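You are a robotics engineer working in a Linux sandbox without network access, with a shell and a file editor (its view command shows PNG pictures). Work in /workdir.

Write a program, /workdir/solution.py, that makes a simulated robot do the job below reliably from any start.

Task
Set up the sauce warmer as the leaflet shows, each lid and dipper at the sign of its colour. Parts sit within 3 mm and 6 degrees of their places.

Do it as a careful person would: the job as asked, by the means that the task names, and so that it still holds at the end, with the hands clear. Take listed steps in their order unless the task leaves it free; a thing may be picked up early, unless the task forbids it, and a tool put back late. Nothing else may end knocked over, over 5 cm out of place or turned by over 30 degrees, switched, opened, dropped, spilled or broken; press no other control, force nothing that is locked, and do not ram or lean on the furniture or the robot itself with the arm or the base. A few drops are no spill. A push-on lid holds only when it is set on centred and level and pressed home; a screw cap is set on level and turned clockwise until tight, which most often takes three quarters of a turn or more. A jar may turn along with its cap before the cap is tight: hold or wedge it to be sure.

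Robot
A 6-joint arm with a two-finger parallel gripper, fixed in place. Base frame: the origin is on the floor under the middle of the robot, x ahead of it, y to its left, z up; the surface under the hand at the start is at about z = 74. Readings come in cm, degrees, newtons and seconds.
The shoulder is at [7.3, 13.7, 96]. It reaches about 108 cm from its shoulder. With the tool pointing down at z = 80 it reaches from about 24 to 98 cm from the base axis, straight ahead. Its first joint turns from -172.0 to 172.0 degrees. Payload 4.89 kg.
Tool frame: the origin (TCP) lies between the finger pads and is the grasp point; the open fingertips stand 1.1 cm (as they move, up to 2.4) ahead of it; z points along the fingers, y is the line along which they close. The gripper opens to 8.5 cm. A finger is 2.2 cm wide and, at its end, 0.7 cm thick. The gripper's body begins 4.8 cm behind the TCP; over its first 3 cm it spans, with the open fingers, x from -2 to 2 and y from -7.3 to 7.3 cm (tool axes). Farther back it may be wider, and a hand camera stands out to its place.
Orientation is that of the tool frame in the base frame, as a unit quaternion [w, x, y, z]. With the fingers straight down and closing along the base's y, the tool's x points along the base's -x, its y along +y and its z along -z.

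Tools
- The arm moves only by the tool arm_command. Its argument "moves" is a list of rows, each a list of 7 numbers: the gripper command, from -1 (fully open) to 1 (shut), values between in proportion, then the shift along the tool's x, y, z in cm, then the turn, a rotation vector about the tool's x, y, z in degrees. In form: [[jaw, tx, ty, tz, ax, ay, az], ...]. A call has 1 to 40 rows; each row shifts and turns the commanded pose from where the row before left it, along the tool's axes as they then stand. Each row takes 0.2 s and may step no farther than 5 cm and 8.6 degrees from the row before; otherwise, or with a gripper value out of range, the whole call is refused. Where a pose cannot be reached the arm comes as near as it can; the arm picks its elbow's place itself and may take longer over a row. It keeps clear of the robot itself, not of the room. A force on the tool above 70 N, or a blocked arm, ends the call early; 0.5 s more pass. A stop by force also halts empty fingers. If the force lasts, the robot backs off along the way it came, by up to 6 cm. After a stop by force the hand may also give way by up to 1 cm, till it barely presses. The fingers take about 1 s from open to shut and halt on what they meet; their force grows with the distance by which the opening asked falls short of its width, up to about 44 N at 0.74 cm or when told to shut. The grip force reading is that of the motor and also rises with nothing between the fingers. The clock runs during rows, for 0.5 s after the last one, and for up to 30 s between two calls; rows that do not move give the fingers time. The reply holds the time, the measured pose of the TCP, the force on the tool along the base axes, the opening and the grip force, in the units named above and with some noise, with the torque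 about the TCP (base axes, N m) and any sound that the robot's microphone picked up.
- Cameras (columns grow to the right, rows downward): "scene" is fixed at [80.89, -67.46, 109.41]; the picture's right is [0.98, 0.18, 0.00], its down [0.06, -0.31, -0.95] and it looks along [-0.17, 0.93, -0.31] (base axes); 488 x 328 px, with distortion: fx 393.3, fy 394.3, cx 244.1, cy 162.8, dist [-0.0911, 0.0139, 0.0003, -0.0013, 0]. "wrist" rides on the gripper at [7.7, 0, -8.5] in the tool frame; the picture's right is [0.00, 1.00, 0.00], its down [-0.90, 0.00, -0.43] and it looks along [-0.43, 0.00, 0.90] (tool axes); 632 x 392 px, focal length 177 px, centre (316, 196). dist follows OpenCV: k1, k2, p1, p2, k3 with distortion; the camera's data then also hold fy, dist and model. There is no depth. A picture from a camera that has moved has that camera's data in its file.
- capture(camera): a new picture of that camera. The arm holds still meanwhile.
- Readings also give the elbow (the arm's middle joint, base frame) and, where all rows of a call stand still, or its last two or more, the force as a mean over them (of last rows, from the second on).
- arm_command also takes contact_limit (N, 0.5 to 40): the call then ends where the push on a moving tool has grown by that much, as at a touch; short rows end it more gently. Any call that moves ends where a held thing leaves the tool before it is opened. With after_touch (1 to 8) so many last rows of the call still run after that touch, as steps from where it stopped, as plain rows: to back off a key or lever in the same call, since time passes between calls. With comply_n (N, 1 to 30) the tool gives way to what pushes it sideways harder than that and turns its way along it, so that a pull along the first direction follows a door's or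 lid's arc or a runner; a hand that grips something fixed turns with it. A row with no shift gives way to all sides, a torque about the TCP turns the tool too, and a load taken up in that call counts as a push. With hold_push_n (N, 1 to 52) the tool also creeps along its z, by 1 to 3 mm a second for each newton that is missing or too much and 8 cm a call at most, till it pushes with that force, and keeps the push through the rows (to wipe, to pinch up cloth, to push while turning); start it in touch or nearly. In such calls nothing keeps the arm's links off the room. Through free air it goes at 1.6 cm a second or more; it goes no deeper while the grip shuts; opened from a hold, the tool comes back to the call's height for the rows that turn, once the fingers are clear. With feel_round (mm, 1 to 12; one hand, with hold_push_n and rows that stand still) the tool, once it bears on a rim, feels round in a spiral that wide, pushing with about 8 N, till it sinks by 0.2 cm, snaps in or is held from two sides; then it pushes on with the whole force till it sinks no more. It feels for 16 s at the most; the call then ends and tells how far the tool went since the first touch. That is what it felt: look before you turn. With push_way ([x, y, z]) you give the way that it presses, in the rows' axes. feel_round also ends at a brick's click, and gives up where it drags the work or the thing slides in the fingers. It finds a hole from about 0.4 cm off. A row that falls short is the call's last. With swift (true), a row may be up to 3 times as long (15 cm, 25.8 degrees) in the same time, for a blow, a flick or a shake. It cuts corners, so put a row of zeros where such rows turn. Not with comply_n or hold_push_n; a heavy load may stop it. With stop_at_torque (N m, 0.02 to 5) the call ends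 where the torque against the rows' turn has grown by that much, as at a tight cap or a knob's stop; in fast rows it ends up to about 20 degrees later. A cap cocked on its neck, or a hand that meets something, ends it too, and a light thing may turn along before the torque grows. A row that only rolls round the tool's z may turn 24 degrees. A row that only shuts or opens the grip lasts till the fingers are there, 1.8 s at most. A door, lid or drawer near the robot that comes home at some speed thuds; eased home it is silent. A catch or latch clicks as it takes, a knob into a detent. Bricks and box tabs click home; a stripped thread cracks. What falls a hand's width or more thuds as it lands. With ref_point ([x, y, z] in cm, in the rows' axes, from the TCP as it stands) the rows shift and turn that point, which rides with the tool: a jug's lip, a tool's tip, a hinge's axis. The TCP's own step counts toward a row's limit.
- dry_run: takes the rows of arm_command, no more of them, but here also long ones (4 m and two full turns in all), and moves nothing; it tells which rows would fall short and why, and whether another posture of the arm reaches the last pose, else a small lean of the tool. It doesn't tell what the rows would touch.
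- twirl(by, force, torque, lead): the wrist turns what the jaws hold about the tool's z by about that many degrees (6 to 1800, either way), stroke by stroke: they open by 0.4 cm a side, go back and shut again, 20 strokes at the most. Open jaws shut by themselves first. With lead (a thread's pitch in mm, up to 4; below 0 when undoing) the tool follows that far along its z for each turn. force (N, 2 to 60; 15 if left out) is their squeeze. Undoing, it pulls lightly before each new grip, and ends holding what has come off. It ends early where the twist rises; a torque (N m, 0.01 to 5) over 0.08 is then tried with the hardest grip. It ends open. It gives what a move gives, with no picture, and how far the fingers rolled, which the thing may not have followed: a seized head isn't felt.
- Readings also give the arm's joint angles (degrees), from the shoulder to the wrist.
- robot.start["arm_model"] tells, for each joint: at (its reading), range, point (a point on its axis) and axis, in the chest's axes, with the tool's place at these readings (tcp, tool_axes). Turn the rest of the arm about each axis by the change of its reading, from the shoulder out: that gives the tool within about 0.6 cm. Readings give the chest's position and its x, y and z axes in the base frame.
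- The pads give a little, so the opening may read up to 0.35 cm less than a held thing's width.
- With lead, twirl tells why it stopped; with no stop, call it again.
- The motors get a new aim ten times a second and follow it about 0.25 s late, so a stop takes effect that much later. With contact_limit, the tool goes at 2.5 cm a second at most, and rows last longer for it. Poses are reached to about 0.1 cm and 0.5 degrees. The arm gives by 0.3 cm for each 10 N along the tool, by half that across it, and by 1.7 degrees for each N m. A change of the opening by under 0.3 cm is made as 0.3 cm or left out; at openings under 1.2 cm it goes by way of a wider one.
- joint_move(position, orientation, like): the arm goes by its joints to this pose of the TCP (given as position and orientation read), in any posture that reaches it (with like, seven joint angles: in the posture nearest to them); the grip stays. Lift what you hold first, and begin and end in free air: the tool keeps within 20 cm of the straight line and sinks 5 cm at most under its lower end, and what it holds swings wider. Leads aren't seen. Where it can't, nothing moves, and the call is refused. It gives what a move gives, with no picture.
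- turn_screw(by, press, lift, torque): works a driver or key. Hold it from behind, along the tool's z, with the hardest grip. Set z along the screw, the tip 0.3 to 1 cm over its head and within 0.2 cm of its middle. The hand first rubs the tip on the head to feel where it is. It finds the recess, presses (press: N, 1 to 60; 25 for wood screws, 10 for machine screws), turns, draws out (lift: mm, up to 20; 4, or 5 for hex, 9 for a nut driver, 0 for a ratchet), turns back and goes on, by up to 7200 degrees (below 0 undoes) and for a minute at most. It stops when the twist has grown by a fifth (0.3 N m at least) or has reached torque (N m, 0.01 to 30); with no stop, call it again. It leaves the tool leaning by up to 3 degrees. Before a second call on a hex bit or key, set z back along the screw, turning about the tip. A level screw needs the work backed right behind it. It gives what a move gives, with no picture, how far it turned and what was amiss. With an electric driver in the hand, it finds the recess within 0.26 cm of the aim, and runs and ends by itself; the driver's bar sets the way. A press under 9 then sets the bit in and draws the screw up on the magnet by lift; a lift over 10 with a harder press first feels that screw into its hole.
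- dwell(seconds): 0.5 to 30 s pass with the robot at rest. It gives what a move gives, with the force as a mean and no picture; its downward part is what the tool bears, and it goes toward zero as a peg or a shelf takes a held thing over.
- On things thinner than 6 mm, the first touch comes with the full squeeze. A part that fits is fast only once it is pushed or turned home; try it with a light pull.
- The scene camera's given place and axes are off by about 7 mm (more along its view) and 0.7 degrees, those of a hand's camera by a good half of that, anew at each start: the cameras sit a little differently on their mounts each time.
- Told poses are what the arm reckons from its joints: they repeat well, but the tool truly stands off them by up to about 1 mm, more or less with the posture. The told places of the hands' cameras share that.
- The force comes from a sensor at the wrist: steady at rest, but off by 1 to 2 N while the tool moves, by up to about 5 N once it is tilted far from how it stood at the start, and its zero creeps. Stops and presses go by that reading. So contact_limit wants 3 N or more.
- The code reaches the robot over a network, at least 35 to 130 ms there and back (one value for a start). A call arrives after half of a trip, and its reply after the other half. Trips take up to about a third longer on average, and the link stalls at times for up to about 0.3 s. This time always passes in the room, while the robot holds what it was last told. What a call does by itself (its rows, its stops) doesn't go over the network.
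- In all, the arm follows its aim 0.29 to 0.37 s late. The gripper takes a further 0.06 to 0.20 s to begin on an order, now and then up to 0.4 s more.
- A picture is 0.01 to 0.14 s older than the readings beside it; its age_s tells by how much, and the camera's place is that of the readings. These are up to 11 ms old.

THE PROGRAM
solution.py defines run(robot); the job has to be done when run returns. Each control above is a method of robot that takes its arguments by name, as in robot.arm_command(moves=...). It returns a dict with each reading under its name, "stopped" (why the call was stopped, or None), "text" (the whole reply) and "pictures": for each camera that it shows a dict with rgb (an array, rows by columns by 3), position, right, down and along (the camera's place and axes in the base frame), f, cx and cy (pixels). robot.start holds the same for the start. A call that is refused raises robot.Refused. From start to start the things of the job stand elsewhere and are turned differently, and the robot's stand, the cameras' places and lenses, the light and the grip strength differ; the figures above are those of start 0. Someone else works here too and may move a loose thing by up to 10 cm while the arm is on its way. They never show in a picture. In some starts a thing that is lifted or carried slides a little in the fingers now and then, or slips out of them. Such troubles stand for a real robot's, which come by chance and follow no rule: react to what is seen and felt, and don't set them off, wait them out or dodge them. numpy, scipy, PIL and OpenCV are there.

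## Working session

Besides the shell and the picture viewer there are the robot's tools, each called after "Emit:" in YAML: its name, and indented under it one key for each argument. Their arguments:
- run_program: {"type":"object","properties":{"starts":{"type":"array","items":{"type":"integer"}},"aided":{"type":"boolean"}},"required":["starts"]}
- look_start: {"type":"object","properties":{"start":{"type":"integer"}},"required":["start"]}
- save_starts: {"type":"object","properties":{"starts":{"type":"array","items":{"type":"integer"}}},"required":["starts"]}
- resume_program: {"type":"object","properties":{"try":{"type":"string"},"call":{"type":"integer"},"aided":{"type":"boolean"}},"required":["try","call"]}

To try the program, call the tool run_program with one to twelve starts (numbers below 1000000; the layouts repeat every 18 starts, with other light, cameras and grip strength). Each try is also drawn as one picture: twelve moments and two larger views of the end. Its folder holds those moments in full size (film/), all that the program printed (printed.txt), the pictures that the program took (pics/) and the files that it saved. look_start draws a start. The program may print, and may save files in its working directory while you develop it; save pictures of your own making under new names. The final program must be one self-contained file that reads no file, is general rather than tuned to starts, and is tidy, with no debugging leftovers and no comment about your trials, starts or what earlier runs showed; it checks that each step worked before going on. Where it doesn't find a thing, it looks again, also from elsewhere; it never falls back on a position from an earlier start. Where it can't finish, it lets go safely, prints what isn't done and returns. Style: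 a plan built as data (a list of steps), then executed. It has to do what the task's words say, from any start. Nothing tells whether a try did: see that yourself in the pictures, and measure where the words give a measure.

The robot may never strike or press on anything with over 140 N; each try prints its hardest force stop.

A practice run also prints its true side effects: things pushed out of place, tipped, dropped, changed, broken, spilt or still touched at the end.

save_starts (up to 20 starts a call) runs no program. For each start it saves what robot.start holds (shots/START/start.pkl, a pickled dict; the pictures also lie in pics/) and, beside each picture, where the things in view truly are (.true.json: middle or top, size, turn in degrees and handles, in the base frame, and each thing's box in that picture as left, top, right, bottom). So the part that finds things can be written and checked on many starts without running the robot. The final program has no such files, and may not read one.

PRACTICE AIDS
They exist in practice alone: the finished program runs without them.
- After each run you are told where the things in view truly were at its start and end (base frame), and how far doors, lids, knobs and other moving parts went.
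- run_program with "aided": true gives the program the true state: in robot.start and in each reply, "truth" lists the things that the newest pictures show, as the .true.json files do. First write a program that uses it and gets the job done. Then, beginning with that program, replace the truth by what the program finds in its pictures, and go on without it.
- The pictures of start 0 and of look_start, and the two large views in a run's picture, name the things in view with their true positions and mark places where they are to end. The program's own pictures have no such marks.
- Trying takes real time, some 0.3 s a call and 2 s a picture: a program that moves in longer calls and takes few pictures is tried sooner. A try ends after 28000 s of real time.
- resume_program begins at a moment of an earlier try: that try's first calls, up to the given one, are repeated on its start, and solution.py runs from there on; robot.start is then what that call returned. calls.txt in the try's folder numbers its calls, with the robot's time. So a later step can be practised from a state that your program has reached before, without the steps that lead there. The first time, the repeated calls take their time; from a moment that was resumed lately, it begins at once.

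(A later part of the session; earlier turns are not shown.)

```bash
cd /workdir && cat src/f_arm.py src/g_world.py
```

```text
# --------------------------------------------------------------------------------------- arm

class Trouble(Exception):
    """Something did not go as planned; the step may be tried again."""


class BadHold(Trouble):
    """The part in the hand has to be put down and taken anew."""


class Missing(Trouble):
    """Things are not where they were thought to be."""

    def __init__(self, things, reason=None):
        super().__init__(reason or "not where it was: " + ", ".join(thing.kind.name for thing in things))
        self.things = things


def tool_pose(position, yaw, lean=(0, 0, 0)):
    """The tool pointing down, its camera behind it as seen along yaw, then leaned by a turn."""
    return shift(position) @ spin(lean) @ spin(yaw * Z) @ spin(180 * Y)


def yaw_and_lean(pose):
    lean = swing(-Z, pose[:3, 2])
    return heading(spin(-lean) @ pose @ spin(-180 * Y)), lean


def line(start, goal, step=3.0):
    """Poses along a straight move, a step apart at most."""
    offset, turn = goal[:3, 3] - start[:3, 3], spin_of(goal @ inverse(start))
    count = int(max(norm(offset) / step, norm(turn) / min(8.0, 4 * step))) + 1
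    return [nudged(start, offset * k / count, turn * k / count) for k in range(1, count + 1)]


class Links:
    """The arm's inverse kinematics in the posture it starts in: elbow up, wrist outward."""

    MAST = (-5.0, -14.0)        # stands on the pedestal, behind the arm
    # for angles of the first joint, how far the upper arm can lean back before it nears the mast
    LEAN_BACK = (-5, 20, 30, 42, 72, 100, 115), (50, 37, 23, 16, 14.5, 5, 0)

    def __init__(self, start):
        model = start["arm_model"]
        point, axis = np.array(model["point"]) + start["chest position"], np.array(model["axis"])
        sideways, tcp = axis[1], np.add(model["tcp"], start["chest position"])

        def in_plane(vector):
            return norm(vector - sideways * (vector @ sideways))
        self.shoulder = point[0]
        self.upper, self.fore = in_plane(point[3] - point[1]), in_plane(point[4] - point[3])
        self.offset = (point[5] - point[0]) @ sideways
        self.hand = (tcp - point[5]) @ axis[6]
        self.knuckle = in_plane(tcp - self.hand * axis[6] - point[5])

    def solve(self, pose):
        """For a tool pose: room left to the arm's limits, last joint angle, points along the arm."""
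        along = pose[:3, 2]
        wrist = pose[:3, 3] - self.hand * along - self.shoulder
        turn = np.arctan2(wrist[1], wrist[0]) - np.arcsin(min(1, self.offset / np.hypot(*wrist[:2])))
        out, sideways = np.array([np.cos(turn), np.sin(turn), 0]), np.array([-np.sin(turn), np.cos(turn), 0])
        back = unit(cross(sideways, along))
        joint = wrist + self.knuckle * back
        forearm_end = joint - self.offset * sideways
        span = norm(forearm_end)
        roll = np.degrees(np.arctan2(cross(back, pose[:3, 0]) @ along, back @ pose[:3, 0]))
        foot = (self.upper ** 2 - self.fore ** 2 + span ** 2) / (2 * span)
        elbow = unit(forearm_end) * foot + cross(unit(forearm_end), sideways) * np.sqrt(
            max(self.upper ** 2 - foot ** 2, 0))
        points = self.shoulder + [wrist, (wrist + joint) / 2, joint, (joint + forearm_end) / 2,
                                  *(forearm_end + np.outer(np.arange(6) / 5, elbow - forearm_end))]
        lean_back = np.degrees(np.arctan2(-elbow @ out, elbow[2]))
        room = min(self.upper + self.fore - 1.0 - span, span - 15.0, forearm_end @ out - 5.0,
                   (168 - abs(roll)) / 3, (60 - abs(angle_between(sideways, along) - 90)) / 3,
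                   norm(points[:8, :2] - self.MAST).min() - 12.0,
                   (np.interp(np.degrees(turn), *self.LEAN_BACK) - lean_back) / 2)
        return room, roll, points


class Arm:
    """The robot's controls in terms of poses, and its latest readings."""

    def __init__(self, robot):
        self.robot, self.links, self.mount = robot, Links(robot.start), Mount()
        self.jaw = -1.0
        self.note(robot.start)

    def note(self, reply):
        w, x, y, z = reply["orientation"]
        self.pose = shift(reply["position"])
        self.pose[:3, :3] = Rotation.from_quat([x, y, z, w]).as_matrix()
        self.opening, self.force = reply["gripper_width"], np.array(reply["ft_force"])
        self.stopped = reply["stopped"] or ("out of reach" if "out of reach" in reply["text"] else None)

    def rows(self, poses):
        steps = [inverse(a) @ b for a, b in itertools.pairwise([self.pose, *poses])]
        return [[self.jaw, *step[:3, 3].tolist(), *spin_of(step).tolist()] for step in steps]

    def can_follow(self, route, then):
        """Whether the arm can go along a route, and then on to up to ten poses."""
        some = route[::-(len(route) // 30 + 1)][::-1]
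        return "fall short" not in self.robot.dry_run(moves=self.rows([*some, *then]))["text"]

    def follow(self, poses, **options):
        """Goes through poses that lie a row apart. Tells whether it got through without a stop."""
        rows = self.rows(poses)
        for start in range(0, len(rows), 40):
            self.note(self.robot.arm_command(moves=rows[start:start + 40], **options))
            if self.stopped:
                return False
        return True

    def glide(self, *legs, **options):
        """Goes straight from goal to goal, each given with its step. Tells whether it got through."""
        poses = [self.pose]
        for goal, step in legs:
            poses += [*line(poses[-1], goal, step), goal]
        return self.follow(poses[1:], **options)

    def settle(self, goal, points):
        """Goes to a pose near by, again and again till some points of the tool are well in line."""
        for _ in range(4):
            if norm((moved(self.pose, points) - moved(goal, points)) * (1, 1, 0.3)).max() < 0.06:
                break
            if not self.glide((goal, 0.5)):
                raise Trouble(f"the arm was stopped: {self.stopped}")

    def set_opening(self, opening):
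        self.jaw = float(np.clip(1 - 2 * opening / FULL_OPENING, -1, 1))
        self.follow([self.pose, self.pose])

    def look(self):
        picture = self.robot.capture(camera="wrist")["pictures"]["wrist"]
        return View(picture, self.opening, self.mount)


# ---------------------------------------------------------------------------------- planning

AMPLE = 3.0         # clearances beyond this are not told apart
BACK_OFF = 6.0      # from here, along its axis, the tool goes straight in to a grasp
HOVER = 1.0         # a part is lined up this far over the mouth of its seat
TOUCH = 0.4         # the fingertips feel their way down from this high
LINK_RADIUS = 6.0
AWKWARD = 4.5       # from this cost of a transfer on, a detour is worth a thought
REGRASP = 1.2       # the cost of putting a part down and taking it anew


@dataclass(eq=False)
class Thing:
    kind: Kind
    pose: np.ndarray
    place: np.ndarray = None        # where it sits in the frame of the warmer's base, once it does
    lost: bool = False              # it is no longer at its pose

    @property
    def middle(self):
        return moved(self.pose, self.kind.shape.middle)


@dataclass(frozen=True, eq=False)
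class Transfer:
    """A part's pose and its goal, each turned as suits the grasp."""
    cost: float
    thing: Thing
    grasp: Grasp
    source: np.ndarray
    goal: np.ndarray


def raised(pose, by):
    return shift(0, 0, by) @ pose


def way_in(pose, grasp):
    """The corners of the tool's way to a grasp of a part at a pose."""
    tool = pose @ grasp.first
    beside = tool @ shift(grasp.sidle, 0, 0)
    return [beside @ shift(0, 0, -BACK_OFF), beside, tool]


def lowest(shape, pose):
    return moved(pose, shape.outline)[:, 2].min()


def way_out(shape, pose, grasp):
    """The corners of the tool's way as it lifts a part."""
    if grasp.wedging:
        return [*(pose @ tool for tool in grasp.wedging[1:]), raised(pose @ grasp.tool, 5)]
    arc = [nudged(pose, turn=k / 6 * swing(pose[:3, 2], Z)) for k in range(1, 7) if grasp.rearing]
    arc = [raised(stage, lowest(shape, pose) + 0.2 - lowest(shape, stage)) @ grasp.tool for stage in arc]
    return arc + [raised(arc[-1] if arc else pose @ grasp.tool, by) for by in (2, 4)]


def clearance(balls, bodies):
    """The least distance from balls (rows of x, y, z, radius) to (shape, pose) bodies."""
    least = AMPLE
    low, high = (balls[:, :3] - balls[:, 3:]).min(0), (balls[:, :3] + balls[:, 3:]).max(0)
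    for shape, pose in bodies:
        middle = moved(pose, shape.middle)
        if norm(middle - np.clip(middle, low, high)) < shape.radius + least:
            local = (balls[:, :3] - pose[:3, 3]) @ pose[:3, :3]
            near = np.maximum(shape.bounds[0] - local, local - shape.bounds[1]).max(1) < least + balls[:, 3]
            if near.any():
                least = min(least, (shape.distance(local[near]) - balls[near, 3]).min())
    return least


def risk(room):
    """The cost of working with some clearance."""
    return 5 * ramp(room, 1.3, 0) ** 2 if room > 0.12 else np.inf


def placed(balls, poses):
    return np.vstack([np.c_[moved(pose, balls[:, :3]), balls[:, 3]] for pose in poses])


class World:
    """What stands where, and the grasps and routes that keep clear of it."""

    def __init__(self, links):
        self.links, self.things, self.stands = links, [], {}
        self.board = shift(0, 0, TABLE_HEIGHT + BOARD_THICKNESS)
        self.furniture = []
        self.load = self.grasp = None       # the thing in the hand, which is not among the things
        self.shunned = []                   # tool poses at which the present step has failed
        self.pedestal = blocks((0, 0, 34, 27, 0, 80), (6, 0, 17, 17, 80, 104))

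    def bodies(self, *but):
        return [(thing.kind.shape, thing.pose) for thing in self.things
                if thing not in but and not thing.lost] + [*self.stands.values()]

    def obstacles(self, *but):
        """All that the hand could hit; the robot's own pedestal comes last."""
        return [*self.bodies(*but), *((shape, self.board) for shape in self.furniture),
                (self.pedestal, np.eye(4))]

    @property
    def carried(self):
        """The shape in the hand and its pose in the tool's frame, if there is one."""
        return self.load and (self.load.kind.shape, inverse(self.grasp.tool))

    def riders(self, thing):
        """The things that go along when one moves."""
        return [other for other in self.things if thing.kind.name == "base" and other.place is not None]

    def relocate(self, thing, pose):
        change = pose @ inverse(thing.pose)
        for other in [thing, *self.riders(thing)]:
            other.pose = change @ other.pose
        if thing.kind.name == "leaflet":
            self.stands[thing] = thing.kind.stand, pose

    def hand_clearance(self, poses, opening, bodies, load=None):
        """The clearance of the hand, of a (shape, pose) load in it and of the arm at tool poses."""
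        solved = [self.links.solve(pose) for pose in poses]
        if min(room for room, _, _ in solved) < 0:
            return -1.0
        balls = hand_balls(round(opening, 1))
        if load:
            balls = np.vstack([balls, np.insert(moved(load[1], load[0].outline), 3, 0.1, axis=1)])
        links = np.insert(np.vstack([points for _, _, points in solved]), 3, LINK_RADIUS, axis=1)
        return min(clearance(placed(balls, poses), bodies), clearance(links, bodies[:-1]))

    def hidden(self, thing, pose, grasp):
        """How much of the lower end of a held part the hand and other things hide from the camera."""
        outline, tool = thing.kind.shape.outline, pose @ grasp.tool
        eye = moved(tool, CAMERA_IN_TOOL[:3, 3])
        points = moved(pose, outline[outline[:, 2] < 3.5][::3])
        hidden = np.zeros(len(points), bool)
        for shape, at in [(hand_shape(grasp.width), tool), *self.bodies(thing)]:
            if norm(moved(at, shape.middle) - pose[:3, 3]) < shape.radius + 15:
                hidden |= shape.hides(moved(inverse(at), points), moved(inverse(at), eye))
        return hidden.mean()

    def cheapest(self, poses, grasp, rate, near, limit):
        """(cost, pose) for the pose of a part at which a grasp is best, or None."""
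        roll_now, ranked, best = self.links.solve(near)[1], [], None
        for pose in poses:
            tool = pose @ grasp.tool
            lean = angle_between(tool[:3, 2], -Z)
            room, roll, _ = self.links.solve(tool) if lean < 70 else (0, 0, 0)
            if room > 0:
                failures = sum(np.less(gap(tool, other), (5, 25)).all() for other in self.shunned)
                ranked.append((lean / 50 + ramp(room, 4, 0) + abs(roll - roll_now) / 500 + failures, pose))
        for cost, pose in sorted(ranked, key=lambda pair: pair[0]):
            if cost >= limit:
                break
            cost += rate(pose)
            if cost < limit:
                limit, best = cost, (cost, pose)
        return best

    def pick_clearance(self, thing, grasp, pose):
        own, (far, beside, tool) = [(thing.kind.shape, pose)], way_in(pose, grasp)
        way = [tool, beside, beside @ shift(0, 0, -2), beside @ shift(0, 0, -4), far]
        balls = hand_balls(round(grasp.opening, 1))
        if (placed(balls, [tool])[:, 2].min() + grasp.grounded < self.board[2, 3] - BOARD_THICKNESS
                or clearance(placed(balls, way), own) < min(0.15, (grasp.opening - grasp.width) / 4)):
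            return -1.0
        out, obstacles = way_out(thing.kind.shape, pose, grasp), self.obstacles(thing)
        ways = [*way, self.above(far, far[2, 3] + 4)], [*out, raised(out[-1], 3)]
        return min(self.hand_clearance([raised(tool, TOUCH * grasp.grounded) for tool in tools], opening, obstacles)
                   for tools, opening in zip(ways, (grasp.opening, grasp.width)))

    def place_clearance(self, thing, grasp, goal):
        tool = raised(goal @ grasp.tool, thing.kind.drop)
        way = [tool @ shift(0, 0, -by) for by in (0, 2, 4, BACK_OFF)] + [raised(tool, by) for by in (2, 5, 9)]
        allowance = 1.0 if thing.kind.drop else 0.0     # these fingertips end just over the plate
        return min(self.hand_clearance(way[:1], grasp.opening, self.obstacles(thing)) * (1 + 5 * allowance),
                   self.hand_clearance(way[1:], grasp.opening, self.obstacles(thing)))

    def best_source(self, thing, grasp, source, near, limit):
        return self.cheapest(thing.kind.equivalents(source), grasp,
                             lambda pose: risk(self.pick_clearance(thing, grasp, pose)), near, limit)

    def best_goal(self, thing, grasp, goals, near, limit=np.inf):
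        def rate(goal):
            cost = risk(self.place_clearance(thing, grasp, goal))
            return cost if cost > limit else cost + 4 * ramp(
                self.hidden(thing, raised(goal, thing.kind.entry + HOVER / 2), grasp), 0.35, 0.9)
        return self.cheapest(goals, grasp, rate, near, limit)

    def transfer(self, thing, source, goals, near, limit=np.inf):
        """The best way to take a part from a pose to one of some others, or None."""
        best, lying = None, abs(source[2, 2]) < 0.5
        for grasp in sorted(thing.kind.grasps, key=lambda grasp: grasp.cost):
            usable = goals and grasp.cost < limit and (lying or grasp.wedging or not grasp.grounded)
            pick = usable and self.best_source(thing, grasp, source, near, limit - grasp.cost)
            put = pick and self.best_goal(thing, grasp, goals, pick[1] @ grasp.tool, limit - grasp.cost - pick[0])
            if put:
                limit = grasp.cost + pick[0] + put[0]
                best = Transfer(limit, thing, grasp, pick[1], put[1])
        return best

    def free_spots(self, thing):
        """Places on the board with room round them, those in easy reach first."""
        spots, bodies = [], self.bodies(thing)
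        for x, y in itertools.product(range(-39, 40, 3), range(-12, 13, 2)):
            spot = self.board @ shift(x, y, 0)
            room = min(10, *(BOARD_SIZE / 2 + 2 - np.abs([x, y])),
                       *(shape.distance(moved(inverse(pose), [spot[:3, 3] + Z]))[0] for shape, pose in bodies))
            spots.append((abs(norm((spot[:3, 3] - self.links.shoulder)[:2]) - 55) / 8 - room, spot))
        chosen = []
        for _, spot in sorted(spots, key=lambda pair: pair[0]):
            if len(chosen) < 4 and all(gap(spot, other)[0] > 10 for other in chosen):
                chosen.append(spot)
        return chosen

    def resting_poses(self, thing, turn, spot):
        """Poses, headed every way, in which a part can lie at a spot without touching anything."""
        shape, pose = thing.kind.shape, spin(turn)
        pose = shift(-moved(pose, shape.middle) * (1, 1, 0) - lowest(shape, pose) * Z) @ pose
        poses = [spot @ spin(yaw * Z) @ pose for yaw in range(0, 360, 20)]
        return [pose for pose in poses
                if clearance(np.insert(moved(pose, shape.outline), 3, 0, axis=1), self.bodies(thing)) > 1.5
                and (abs(moved(inverse(self.board) @ pose, shape.outline)[:, :2]) < BOARD_SIZE / 2 - 1).all()]

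    def stand_up(self, thing, source, spot, near, limit):
        """The best transfer that leaves a part upright at a spot, or None."""
        goals = self.resting_poses(thing, 0 * X, spot) if thing.kind.steady else []
        return self.transfer(thing, source, goals, near, limit)

    def lying_poses(self, thing, spot):
        """Poses in which a fallen part can be laid at a spot; one that can roll stays rolled as it is."""
        turns = [spin_of(thing.pose)] if thing.kind.symmetry == 1 else thing.kind.tumbles
        return [pose for turn in turns if thing.pose[2, 2] < 0.9 for pose in self.resting_poses(thing, turn, spot)]

    def next_move(self, things, goals, near):
        """The transfer of one of some parts to a goal or, if that is awkward, to a free spot; or None.

        There the part is stood up or, if it has fallen, only laid as suits the grasp after that.
        A way by several moves costs what the worst of them does.
        """
        best, limit = None, np.inf
        for thing in things:
            if transfer := self.transfer(thing, thing.pose, goals, near, limit):
                best, limit = transfer, transfer.cost
        stops = [(thing, spot) for thing in things if limit > AWKWARD for spot in self.free_spots(thing)]
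        for thing, spot in stops:
            if transfer := self.stand_up(thing, thing.pose, spot, near, limit - REGRASP):
                then = self.transfer(thing, transfer.goal, goals, near)
                cost = max(transfer.cost, then.cost if then else 2 * AWKWARD) + REGRASP
                best, limit = (transfer, cost) if cost < limit else (best, limit)
        for rank, (thing, spot) in enumerate(stops):
            for rest in self.lying_poses(thing, spot) if limit > 2 * AWKWARD or not rank else []:
                most = limit - 2 * REGRASP
                then = self.transfer(thing, rest, goals, near, most) or self.stand_up(thing, rest, spot, near, most)
                if transfer := then and self.transfer(thing, thing.pose, [raised(then.source, 2 * TOUCH)], near, most):
                    best, limit = transfer, max(transfer.cost, then.cost) + 2 * REGRASP
        return best

    def traverse(self, start, goal, bulge):
        """Poses a row apart, on a line or (with a bulge) on an arc round the shoulder.

        The wrist turns the way in which its last joint has room.
        """
        ends = np.array([start[:3, 3], goal[:3, 3]]) - self.links.shoulder
        bearings, radii = np.degrees(np.arctan2(ends[:, 1], ends[:, 0])), norm(ends[:, :2])
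        (yaw, lean), (last_yaw, last_lean) = yaw_and_lean(start), yaw_and_lean(goal)
        turn = bearings[1] - bearings[0] - (self.links.solve(goal)[1] - self.links.solve(start)[1])
        turn += wrapped(last_yaw - yaw - turn)
        length = norm(ends[1] - ends[0]) * (1.3 if bulge else 1) + 2 * abs(bulge)
        count = int(max(length / 3.5, (abs(turn) + norm(last_lean - lean)) / 7.5)) + 1
        poses = []
        for part in np.arange(1, count + 1) / count:
            mix = np.array([1 - part, part])
            radius = mix @ radii + bulge * np.sin(np.pi * part)
            at = moved(spin(mix @ bearings * Z), (radius, 0, mix @ ends[:, 2])) if bulge else mix @ ends
            poses.append(tool_pose(at + self.links.shoulder, yaw + part * turn, mix @ [lean, last_lean]))
        return poses

    def above(self, pose, height):
        """A tool pose straight over one or back along its axis, as near to a height as can be reached."""
        rise = height - pose[2, 3]
        options = (option for by in [rise, *np.arange(rise - 1, 0, -1), 0]
                   for option in (raised(pose, by), pose @ shift(0, 0, by / pose[2, 2])))
        return next((option for option in options if self.links.solve(option)[0] > 0), pose)

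    def routes(self, start, goal, opening, bodies, load=None):
        """Lists of poses that lead over everything to a goal; a load stays as low as is safe."""
        margin, floor = (2.0, min(start[2, 3], goal[2, 3])) if load else (2.5, max(start[2, 3], goal[2, 3]))

        def least_height(pose, low):
            return next((height for height in np.arange(low, floor + 38, 1.5) if self.hand_clearance(
                [self.above(pose, height)], opening, bodies, load) > margin), np.inf)
        for rise, bulge in itertools.product((0, 5, 12, 20), (0, 1, 10, -10)):
            poses = [start, *self.traverse(start, goal, bulge)]
            lows = np.maximum(floor + rise, [start[2, 3], *[0] * (len(poses) - 2), goal[2, 3]])
            least = np.array([*map(least_height, poses, lows)])
            if np.isfinite(least).all():
                apart = abs(np.subtract.outer(*[np.arange(len(poses))] * 2))
                heights = (least - 2.5 * np.maximum(apart - 1, 0)).max(1)
                heights = np.minimum(np.maximum.accumulate(heights), np.maximum.accumulate(heights[::-1])[::-1])
                across = [*map(self.above, poses, heights)]
                across[1:] = [pose for a, b in itertools.pairwise(across) for pose in line(a, b, 4.6)]
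                if all(self.hand_clearance(across[k:k + 4], opening, bodies, load) > 0.7 * margin
                       for k in range(0, len(across), 4)):
                    yield [*line(start, across[0]), *across, *line(across[-1], goal), goal]
```

```bash
cd /workdir && cat src/h_scout.py src/m_worker.py src/p_plan.py src/r_run.py
```

```text
def travel(arm, world, goal, then=()):
    """Takes the hand, and what it holds, by a clear route to a pose from which it can go on to others."""
    routes = world.routes(arm.pose, goal, arm.opening, world.obstacles(), world.carried)
    route = next((route for route in itertools.islice(routes, 8) if arm.can_follow(route, then)), None)
    if route is None:
        raise Trouble("there is no clear route")
    if not arm.follow(route):
        raise Trouble(f"the arm was stopped on its way: {arm.stopped}")


# ----------------------------------------------------------------------------------- looking

RESTING = (0.1, 0.1, 0.02, 0.5, 0.5, 1.5)         # how a thing may have moved on what it rests on
SLIDING = (0.1, 0.1, 0.002, 0.005, 0.005, 1.5)    # and the base, which stays flat on the board
PERCHES = (-1.0, 0.0, 1.6, 2.6, 10.3, 11.1)       # heights of the table, the board and the warmer's parts


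class Scout:
    """Looks for things with the hand camera, and keeps the world's account of them true."""

    def __init__(self, arm, world):
        self.arm, self.world, self.kinds, self.base = arm, world, make_kinds(), None

    def look_at(self, spot, distance, turn=0, lean=0):
        """The view down on a point in the board's frame, in a list that is empty if none can be had."""
        world, arm = self.world, self.arm
        target, yaw = moved(world.board, spot), heading(world.board) + 90 + turn
        outward = cross(unit((target - arm.links.shoulder) * (1, 1, 0)), Z)
        for back, tilt in itertools.product((0, 6, 12), (0, 10, -10, 20, -20, 30, -30, 40, 50)):
            pose = tool_pose(target, yaw, tilt * outward - lean * spin(yaw * Z)[:3, 1])
            pose = pose @ shift(-2, 0, -CAMERA_IN_TOOL[2, 3] - distance - back)
            if world.hand_clearance([pose], arm.opening, world.obstacles(), world.carried) > 2.7:
                with contextlib.suppress(Trouble):
                    travel(arm, world, pose)
                    view = arm.look()
                    view.carried = [(world.carried[0], arm.pose @ world.carried[1])] if world.load else []
                    return [view]
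        return []

    def survey(self, xs, ys, distance=32):
        """Views down on a grid of points in the board's frame."""
        return [view for row, y in enumerate(ys) for x in xs[::(-1) ** row]
                for view in self.look_at((x, y, 0), distance)]

    def find_board(self):
        """Finds the board from high up, turning to either side until it shows; gives the views."""
        world, shape, views = self.world, board_shape(), []
        ahead = np.degrees(np.arctan2(self.arm.pose[1, 3], self.arm.pose[0, 3]))
        for bearing in ahead + np.array([0, 30, -30, 60, -60, 90, -90]):
            for reach in (48, 56, 64):
                with contextlib.suppress(Trouble):
                    travel(self.arm, world, tool_pose(spin(bearing * Z)[:3, :3] @ (reach, 0, TABLE_HEIGHT + 48),
                                                      bearing))
                    views.append(self.arm.look())
                    break
            if len(views) >= 3:
                sweep = Sweep(views, world.board, (-60, -110), (120, 110), 1.0)
                for guess in sweep.guesses(shape, [spin(yaw * Z) for yaw in range(0, 180, 2)], 1):
                    found = fitted(shape, guess, views, (), give=(5, 5, 0.1, 0.1, 0.1, 5), reaches=(6, 4, 3, 2))
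                    if found.support > 0.1:
                        pose = found.pose
                        world.board = pose if pose[:2, 1] @ pose[:2, 3] > 0 else pose @ spin(180 * Z)
                        world.furniture = [table_shape()]
                        return views
        raise Trouble("the board is not to be seen")

    def find_base(self, views):
        """Finds the warmer's base, and on it how the camera truly sits; gives the near views."""
        world, kind = self.world, self.kinds["base"]
        for shifted in (0, 8, -8):
            if shifted:
                views += self.survey((shifted - 15, shifted + 15), (shifted, 0), 38)
            found = search(Sweep(views, world.board, (-45, -25), (45, 30), 0.4), kind, kind.rests, 1, [], [])
            if found:
                x, y, _ = moved(inverse(world.board), found[0].pose[:3, 3])
                near = [view for turn, lean in ((0, -8), (-60, 15), (-120, 15), (0, 25), (60, 15), (120, 15))
                        for view in self.look_at((x, y - 1.5, DECK), 24, turn, lean)]
                pose = calibrate(self.arm.mount, kind.shape, found[0].pose, near + views)
                if match(kind.shape, pose, near).support > 0.5:
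                    self.base = Thing(kind, pose)
                    world.things.append(self.base)
                    return near
                self.arm.mount.pose = np.eye(4)
        raise Trouble("the warmer's base is not to be seen")

    def note(self, sweep, kind, count):
        """Adds up to count parts of a kind, standing or else lying, to the world; tells how many."""
        world, others = self.world, self.world.bodies()
        stands = [(kind.stand, np.eye(4))] if kind.stand else []
        found = search(sweep, kind, kind.rests, count, others, others, stands)
        if len(found) < count and not stands:
            found = search(sweep, kind, kind.rests + kind.falls, count, others, others)
        for candidate in found:
            world.things.append(Thing(kind, candidate.pose))
            if stands:
                world.stands[world.things[-1]] = kind.stand, candidate.pose
        return len(found)

    def find_all(self, wanted):
        """Finds the board, the base, the leaflet and the parts, whose kinds wanted counts."""
        world, board = self.world, board_shape()
        high = self.find_board()
        views = self.survey((-36, -12, 12, 36), (-11, 12))
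        views += self.find_base(views)[1::2]
        world.board = fit(board, world.board, views, world.bodies(), give=(3, 3, 0.5, 0.1, 0.1, 3),
                          reaches=(6, 4, 3, 2, 1.5))
        world.board[2, 3] = self.base.pose[2, 3]
        missing = wanted + collections.Counter(["leaflet"])
        for margin, xs, ys, distance in ((0, (), (), 0), (8, (-46, -24, 0, 24, 46), (-16, 0, 16), 26),
                                         (20, (-60, -30, 0, 30, 60), (-18, 20), 44)):
            views += self.survey(xs, ys, distance)
            sweep = Sweep(views, world.board, (-56 - margin, -22), (56 + margin, 38 + margin))
            coarse = Sweep(views + high, world.board, (-50, 10), (50, 70), 0.5)
            for name, kind in self.kinds.items():
                if missing[name]:
                    missing[name] -= self.note(coarse if name == "leaflet" else sweep, kind, missing[name])
            if not missing.total():
                return
        raise Trouble("not to be seen: " + ", ".join(missing.elements()))

    def candidates(self, thing, sweep, enough):
        """Matches for a lost thing, the best first. If none has enough support, it may lie on others."""
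        world, kind, riders = self.world, thing.kind, self.world.riders(thing)
        others = [*world.bodies(*riders), (world.furniture[0], world.board)]
        twins = [(shape, pose) for shape, pose in others if shape is kind.shape]
        along = [(rider.kind.shape, inverse(thing.pose) @ rider.pose) for rider in riders]
        found = [fit_at_rest(kind, thing.pose, sweep, world.bodies(), (0.4, 0.4, 0.3, 8, 8, 8))]
        for rests in kind.rests + kind.falls, [(turn, PERCHES) for turn in kind.slants()]:
            if max(candidate.support for candidate in found) < enough:
                found += search(sweep, kind, rests, 2, others, twins, along)
        return sorted((candidate for candidate in found if candidate.support > SURE and candidate.shown > 0.3),
                      key=lambda candidate: -candidate.support * candidate.shown ** 0.2)

    def sweep_round(self, thing, views, reach, cell):
        x, y, _ = moved(inverse(self.world.board), thing.middle)
        reach += thing.kind.shape.radius
        return Sweep(views[:], self.world.board, (x - reach, max(y - reach, -24)), (x + reach, y + reach),
                     cell * (2 if thing.kind.shape.radius > 20 else 1))

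    def examine(self, thing, pose, views):
        """Looks from near by for a thing at about a pose, and notes it as it shows; adds to the views."""
        world, shape = self.world, thing.kind.shape
        world.relocate(thing, pose)
        thing.lost = False
        spot = moved(inverse(world.board), thing.middle)
        near = [view for turn in (0, -100, 100) for view in self.look_at(spot, 17 + shape.radius, turn, 15)]
        views += near
        if thing.place is not None:
            self.refit(self.base, near)
        thing.lost = True
        for found in self.candidates(thing, self.sweep_round(thing, near or views, 3, 0.2), 0.7)[:1]:
            world.relocate(thing, right_way_up(found.pose, near or views) if "sign" in thing.kind.name else found.pose)
            thing.lost = False

    def find_again(self, thing):
        """Looks for a lost thing round where it was, then farther off, and for what it may have upset."""
        world, views, last = self.world, [], thing.pose
        x, y, _ = moved(inverse(world.board), thing.middle)
        if thing.kind.name == "leaflet":
            world.stands.pop(thing, None)
        for spread, distance in ((7, 29), (15, 33), (30, 38)):
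            views += self.survey((x - spread, x + spread), np.clip((y - spread, y + spread), -20, 24), distance)
            for candidate in self.candidates(thing, self.sweep_round(thing, views, 1.5 * spread + 6, 0.25), 0.47)[:2]:
                self.examine(thing, candidate.pose, views)
                if not thing.lost:
                    for other in world.things:
                        other.lost |= other is not thing and other.place is None and self.has_left(other, views)
                    return
            world.relocate(thing, last)
        raise Trouble(f"the {thing.kind.name} is not to be seen any more")

    def refit(self, thing, views, give=RESTING):
        """Fits a thing to views near its known pose. False if they show that it is not there."""
        shape, give = thing.kind.shape, SLIDING if thing is self.base else give
        found = fitted(shape, thing.pose, views, self.world.bodies(thing), give=give, reaches=(3, 2, 1.5, 1.2))
        there = found.support > SURE and norm(moved(found.pose, shape.middle) - thing.middle) < 0.6
        if there:
            self.world.relocate(thing, found.pose)
        return there or found.shown < 0.08

    def has_left(self, thing, views):
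        """Whether views show a thing's spot well, and the thing not on it."""
        shape, others = thing.kind.shape, self.world.bodies(thing)
        views = [view for view in views if norm(thing.middle - view.eye) < 30 + shape.radius]
        if thing.lost or not views:
            return False
        found = fitted(shape, thing.pose, views, others, give=RESTING, reaches=(3, 1.5))
        return found.shown > 0.25 and found.edges + 0.15 * found.colours < 0.3

    def confirm(self, thing, view):
        """Makes sure that a thing and the loose ones round it are where they were."""
        gone = [] if self.refit(thing, [view]) else [thing]
        gone += [other for other in self.world.things
                 if other is not thing and other.place is None and self.has_left(other, [view])]
        if gone:
            raise Missing(gone)


# ---------------------------------------------------------------------------------- handling

SQUEEZE = 0.8       # the fingers are told to close this much farther than the part is wide
ATTEMPTS = 10
TOLERANCE = (0.35, 6.0)     # a part seen farther off its place is taken and put in again


class Worker:
    """Carries out the steps of a plan."""

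    def __init__(self, robot, plan):
        self.arm, self.plan = Arm(robot), plan
        self.world = World(self.arm.links)
        self.scout = Scout(self.arm, self.world)
        self.seated = {}        # step's name: the thing that was put there

    def go_to_work(self, ready, *then):
        """Takes the hand to where it is ready to go on to some poses; a retry will shun the last of them."""
        self.world.shunned.append(then[-1])
        travel(self.arm, self.world, ready, then)

    def tool_for(self, pose, over=0.0):
        """The tool's pose that holds the load some way over a pose."""
        return raised(pose @ self.world.grasp.tool, over)

    def holds(self):
        """Whether something keeps the fingers from closing as far as they are told to."""
        return self.arm.opening > max(self.world.grasp.width - SQUEEZE, 0) + 0.15

    def pick(self, transfer):
        """Goes to a part, looks at it from near by, grips it and lifts it."""
        arm, world, thing, grasp = self.arm, self.world, transfer.thing, transfer.grasp
        thing.pose = transfer.source
        arm.set_opening(grasp.opening)
        far, beside, tool = way_in(thing.pose, grasp)
        self.go_to_work(far, beside, *way_out(thing.kind.shape, thing.pose, grasp)[::-1], thing.pose @ grasp.tool)
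        self.scout.confirm(thing, arm.look())
        far, beside, tool = way_in(thing.pose, grasp)
        over = TOUCH * grasp.grounded
        if not arm.glide((raised(far, over), 0.5), (raised(beside, over), 0.4), (raised(tool, over), 0.3),
                         contact_limit=8):
            arm.glide((far, 1))
            raise Missing([thing], "the fingers met something")
        if grasp.grounded:
            arm.glide((raised(tool, -0.8), 0.1), contact_limit=3)
        arm.set_opening(grasp.width - SQUEEZE)
        world.things.remove(thing)
        world.load, world.grasp = thing, grasp
        thing.place = None
        if not self.holds() or arm.opening > grasp.width + 0.4:
            self.release()
            raise Missing([thing], "the fingers did not close on it as they should")
        arm.glide(*[(pose, 0.5) for pose in way_out(thing.kind.shape, thing.pose, grasp)])
        self.check_hold(fresh=True)

    def glance(self):
        world = self.world
        if not self.holds():
            raise Trouble("it slipped out of the fingers")
        return Glance(world.grasp.profile or world.load.kind.shape, self.arm.look(), self.arm.pose, world.bodies())

    def check_hold(self, fresh=False):
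        """Sees how the part now sits in the fingers; gives the view.

        The edges behind a part can mislead, so a slide counts only if a second view bears it out.
        """
        arm, world = self.arm, self.world
        held, glance = world.carried[1], self.glance()
        if world.grasp.wedging:
            held = glance.fit(held, give=(0.5, 0.5, 0.5, 5, 5, 5), reaches=(10, 8, 6, 4, 3, 2, 1.5, 1.2))
        else:
            held = glance.fit(held, (0.1, 0.07, 0.02, 1.5, 1.5, 1.5)) if fresh else held
            first, slides = glance, glance.slides(held)
            if likeliest_hold(held, slides, [first]) is not held:
                arm.glide((raised(arm.pose, 1.5), 0.5))
                glance = self.glance()
                held = likeliest_hold(held, slides + glance.slides(held), [first, glance])
        if glance.match(held).edges < 0.15 and world.load.kind.steady:
            raise BadHold("it is not to be seen in the fingers")
        world.grasp = dataclasses.replace(world.grasp, tool=inverse(held))
        glance.view.carried = [(world.load.kind.shape, arm.pose @ held)]
        return glance.view

    def release(self):
        """Opens the fingers and draws the hand back."""
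        arm, world = self.arm, self.world
        world.load.pose = arm.pose @ inverse(world.grasp.tool)
        world.things.append(world.load)
        world.load = None
        arm.set_opening(world.grasp.opening)
        arm.glide((arm.pose @ shift(0, 0, -2), 0.4), (arm.pose @ shift(0, 0, -BACK_OFF), 1.5))

    def seat(self, step):
        """The step's place, shifted and turned as far as the parts that carry it force it off."""
        base, pose = self.scout.base.pose, self.scout.base.pose @ step.place
        due, found = [], []
        for carrier in map(self.seated.get, step.onto):
            anchor = np.clip((inverse(carrier.place) @ step.place)[:3, 3], *carrier.kind.shape.bounds)
            due.append(moved(base @ carrier.place, anchor) * (1, 1, 0))
            found.append(moved(carrier.pose, anchor) * (1, 1, 0))
        if not due:
            return pose
        off = np.mean(found, 0) - np.mean(due, 0)
        return nudged(pose, unit(off) * max(norm(off) - self.scout.kinds[step.kind].play, 0),
                      swing(due[-1] - due[0], found[-1] - found[0]))

    def choose_goal(self, goals):
        best = self.world.best_goal(self.world.load, self.world.grasp, goals, self.arm.pose)
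        if best is None:
            raise BadHold("as it is held, it cannot be put down there")
        return best[1]

    def aim(self, step, turned):
        """The part's goal, as a view shows both the part and its seat."""
        view = self.check_hold()
        self.scout.confirm(self.scout.base, view)
        for name in step.onto:
            self.scout.refit(self.seated[name], [view])
        return self.seat(step) @ turned

    def line_up(self, step, turned):
        """Brings the part just over its seat; gives its goal."""
        kind = self.world.load.kind
        self.arm.glide((self.tool_for(self.aim(step, turned), kind.entry + HOVER / 2), 0.5))
        goal = self.aim(step, turned)
        foot = kind.shape.outline[kind.shape.outline[:, 2] < 0.01]
        self.arm.settle(self.tool_for(goal, kind.entry + HOVER / 2), moved(self.world.carried[1], foot))
        return goal

    def lower(self, goal):
        """Lowers the part until it touches, or as far as the fingers have room."""
        depth = (self.tool_for(goal, self.world.load.kind.drop or -0.4) - self.arm.pose)[2, 3]
        self.arm.glide((raised(self.arm.pose, depth), 0.12), contact_limit=4)

    def is_home(self, goal):
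        """Whether the part in the hand is down in its seat, by the arm's own reckoning."""
        kind = self.world.load.kind
        x, y, z = (self.arm.pose @ self.world.carried[1] - goal)[:3, 3]
        return np.hypot(x, y) < 0.4 and -0.5 < z - kind.drop < min(0.55 * kind.entry, 0.45)

    def insert(self, step):
        """Carries the part to the step's place, lowers it into its seat and lets it go."""
        arm, thing, kind = self.arm, self.world.load, self.world.load.kind
        goal = self.choose_goal(kind.equivalents(self.seat(step)))
        turned = inverse(self.seat(step)) @ goal
        self.go_to_work(self.tool_for(goal, kind.entry + 2 * HOVER), self.tool_for(goal))
        for attempt in range(4):
            goal = self.line_up(step, turned)
            self.lower(goal)
            if attempt and not self.is_home(goal):
                arm.follow([arm.pose] * 3, hold_push_n=8, feel_round=3, push_way=(-Z @ arm.pose[:3, :3]).tolist())
                self.check_hold()
            elif not (arm.stopped or kind.drop):
                self.check_hold()
            if self.is_home(goal):
                self.release()
                thing.pose, thing.place, self.seated[step.name] = goal, step.place @ turned, thing
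                self.world.shunned.clear()
                return
            arm.glide((raised(arm.pose, (self.tool_for(goal, kind.entry + HOVER) - arm.pose)[2, 3]), 0.3))
        raise BadHold("it does not go into its seat")

    def set_down(self, goal):
        """Carries the part to a free spot, lowers it until it touches and leaves it there."""
        arm, thing = self.arm, self.world.load
        self.go_to_work(self.tool_for(goal, 2 * HOVER), self.tool_for(goal))
        with contextlib.suppress(BadHold):
            self.check_hold()
        arm.glide((self.tool_for(goal, HOVER), 0.5), (self.tool_for(goal, -HOVER), 0.12), contact_limit=4)
        self.release()
        self.scout.examine(thing, thing.pose, [])
        if thing.lost:
            raise Missing([thing], "it did not stay as it was put down")

    def put_aside(self):
        """Leaves the part in the hand at a free spot, upright if it can be."""
        world, thing = self.world, self.world.load
        for turn, spot in itertools.product([0 * X, *thing.kind.tumbles], world.free_spots(thing)):
            best = world.best_goal(thing, world.grasp, world.resting_poses(thing, turn, spot), self.arm.pose)
            if best:
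                return self.set_down(best[1])
        raise Trouble("there is no spot to put it down")

    def is_in_place(self, thing):
        off, middle = inverse(self.scout.base.pose @ thing.place) @ thing.pose, thing.kind.shape.middle
        turn = norm(spin_of(off)) if thing.kind.symmetry else angle_between(off[:3, 2], Z)
        return norm(moved(off, middle) - middle) < TOLERANCE[0] and turn < TOLERANCE[1]

    def check_seat(self, thing, views):
        """A part counts as seated only while views, or in doubt nearer ones, show it in its place."""
        if not (self.scout.refit(thing, views, (0.1, 0.1, 0.05, 1, 1, 3)) and self.is_in_place(thing)):
            self.scout.examine(thing, thing.pose, [])
        if not self.is_in_place(thing):
            thing.place = None

    def is_done(self, step):
        thing = self.seated.get(step.name)
        return thing is not None and thing.place is not None and not thing.lost

    def fetch(self, step):
        """Picks up a part for the step or, if no grasp would bring it there well, moves it to where one will."""
        world, kind, near = self.world, self.scout.kinds[step.kind], self.arm.pose
        things = [self.seated[step.name]] if step.name in self.seated else [
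            thing for thing in world.things if thing.kind is kind and thing not in self.seated.values()]
        goals = kind.equivalents(self.seat(step))
        transfer = world.next_move(things, goals, near)
        if transfer is None:
            raise Missing(things, "no grasp is clear")
        self.pick(transfer)
        if not any(transfer.goal is goal for goal in goals):
            self.set_down(transfer.goal)

    def attempt(self, step):
        if self.world.load:
            self.check_hold()
        else:
            self.fetch(step)
        if self.world.load:
            self.insert(step)
            view = self.arm.look()
            self.scout.refit(self.scout.base, [view])
            self.check_seat(self.seated[step.name], [view])

    def inspect(self):
        """Looks at the warmer from all round, and checks every part that is not under another."""
        scout, spot = self.scout, moved(inverse(self.world.board), self.scout.base.middle)
        views = [view for turn in (0, -60, -120, 180, 120, 60) for view in scout.look_at(spot, 27, turn, 25)]
        scout.refit(scout.base, views)
        done = list(filter(self.is_done, self.plan))
        for step in done:
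            if not any(step.name in other.onto + other.over for other in done):
                self.check_seat(self.seated[step.name], views)

    def recover(self, trouble):
        """Gets rid of a bad hold, and finds again what is no longer where it was."""
        world, load = self.world, self.world.load
        for thing in getattr(trouble, "things", []):
            thing.lost = True
        if load and not self.holds():
            self.release()
            load.lost = True
            self.scout.find_again(load)
            self.inspect()
        elif load and isinstance(trouble, BadHold) and not world.grasp.wedging:
            self.put_aside()
        for thing in world.things * 2:
            if thing.lost:
                self.scout.find_again(thing)
                if thing.place is not None and not self.is_in_place(thing):
                    thing.place = None

    def undone(self):
        return list(itertools.filterfalse(self.is_done, self.plan))

    def build(self):
        """Does the steps in their order, going back to any whose part has left its place."""
        attempts, step, trouble = collections.Counter(), self.plan[0], None
        while self.undone() and attempts[step] < ATTEMPTS:
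            try:
                self.recover(trouble)
                trouble = None
                if self.undone():
                    step = step if self.world.load else self.undone()[0]
                    self.attempt(step)
                if not self.undone():
                    self.inspect()
            except Trouble as error:
                print(f"{step.name}: {error}")
                trouble = error
            attempts[step] += 1

    def withdraw(self):
        """Leaves what is still in the hand on the board, and takes the hand up and clear."""
        with contextlib.suppress(Trouble):
            if self.world.load and self.holds():
                self.put_aside()
        if not self.world.load or not self.holds():
            self.arm.set_opening(FULL_OPENING)
        rise = max(self.world.board[2, 3] + 30 - self.arm.pose[2, 3], 0)
        self.arm.glide((self.world.above(self.arm.pose, self.arm.pose[2, 3] + rise), 3))


# -------------------------------------------------------------------------------------- plan

@dataclass(frozen=True, eq=False)
class Step:
    """One part to put in its place, given in the frame of the warmer's base."""
    name: str
    kind: str
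    place: np.ndarray
    onto: tuple = ()        # the steps whose parts carry this one; without any, the base does
    over: tuple = ()        # other steps whose parts it covers


def make_plan():
    """The leaflet's steps. Seen from the signs, its colours run yellow, green, red."""
    places = (("left", -PITCH, "yellow"), ("middle", 0, "green"), ("right", PITCH, "red"))
    plate_top = DECK + PANEL_HEIGHT + PLATE_THICKNESS
    pot_top = plate_top + RIM_THICKNESS
    return [
        *(Step(f"{side} candle", "candle", shift(x, CANDLE_Y, DECK)) for side, x, _ in places),
        Step("left panel", "panel", shift(-PANEL_X, CANDLE_Y, DECK)),
        Step("right panel", "panel", shift(PANEL_X, CANDLE_Y, DECK)),
        Step("top plate", "plate", shift(0, CANDLE_Y, DECK + PANEL_HEIGHT), ("left panel", "right panel"),
             tuple(f"{side} candle" for side, _, _ in places)),
        *(Step(f"{side} pot", "pot", shift(x, CANDLE_Y, pot_top - POT_HEIGHT), ("top plate",))
          for side, x, _ in places),
        *(Step(f"{colour} lid", f"{colour} lid", shift(x, CANDLE_Y, pot_top - LID_PLUG), (f"{side} pot",))
          for side, x, colour in places),
        *(Step(f"{colour} dipper", f"{colour} dipper", shift(x, DIPPER_Y, DECK)) for _, x, colour in places),
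        *(Step(f"{colour} sign", f"{colour} sign", shift(x, SIGN_Y, DECK)) for _, x, colour in places)]


def run(robot):
    plan = make_plan()
    worker = Worker(robot, plan)
    try:
        worker.scout.find_all(collections.Counter(step.kind for step in plan))
        worker.build()
    except (Trouble, robot.Refused) as error:
        print("giving up:", error)
    worker.withdraw()
    undone = [step.name for step in worker.undone()]
    print("not done: " + ", ".join(undone) if undone else "the warmer is set up")
```

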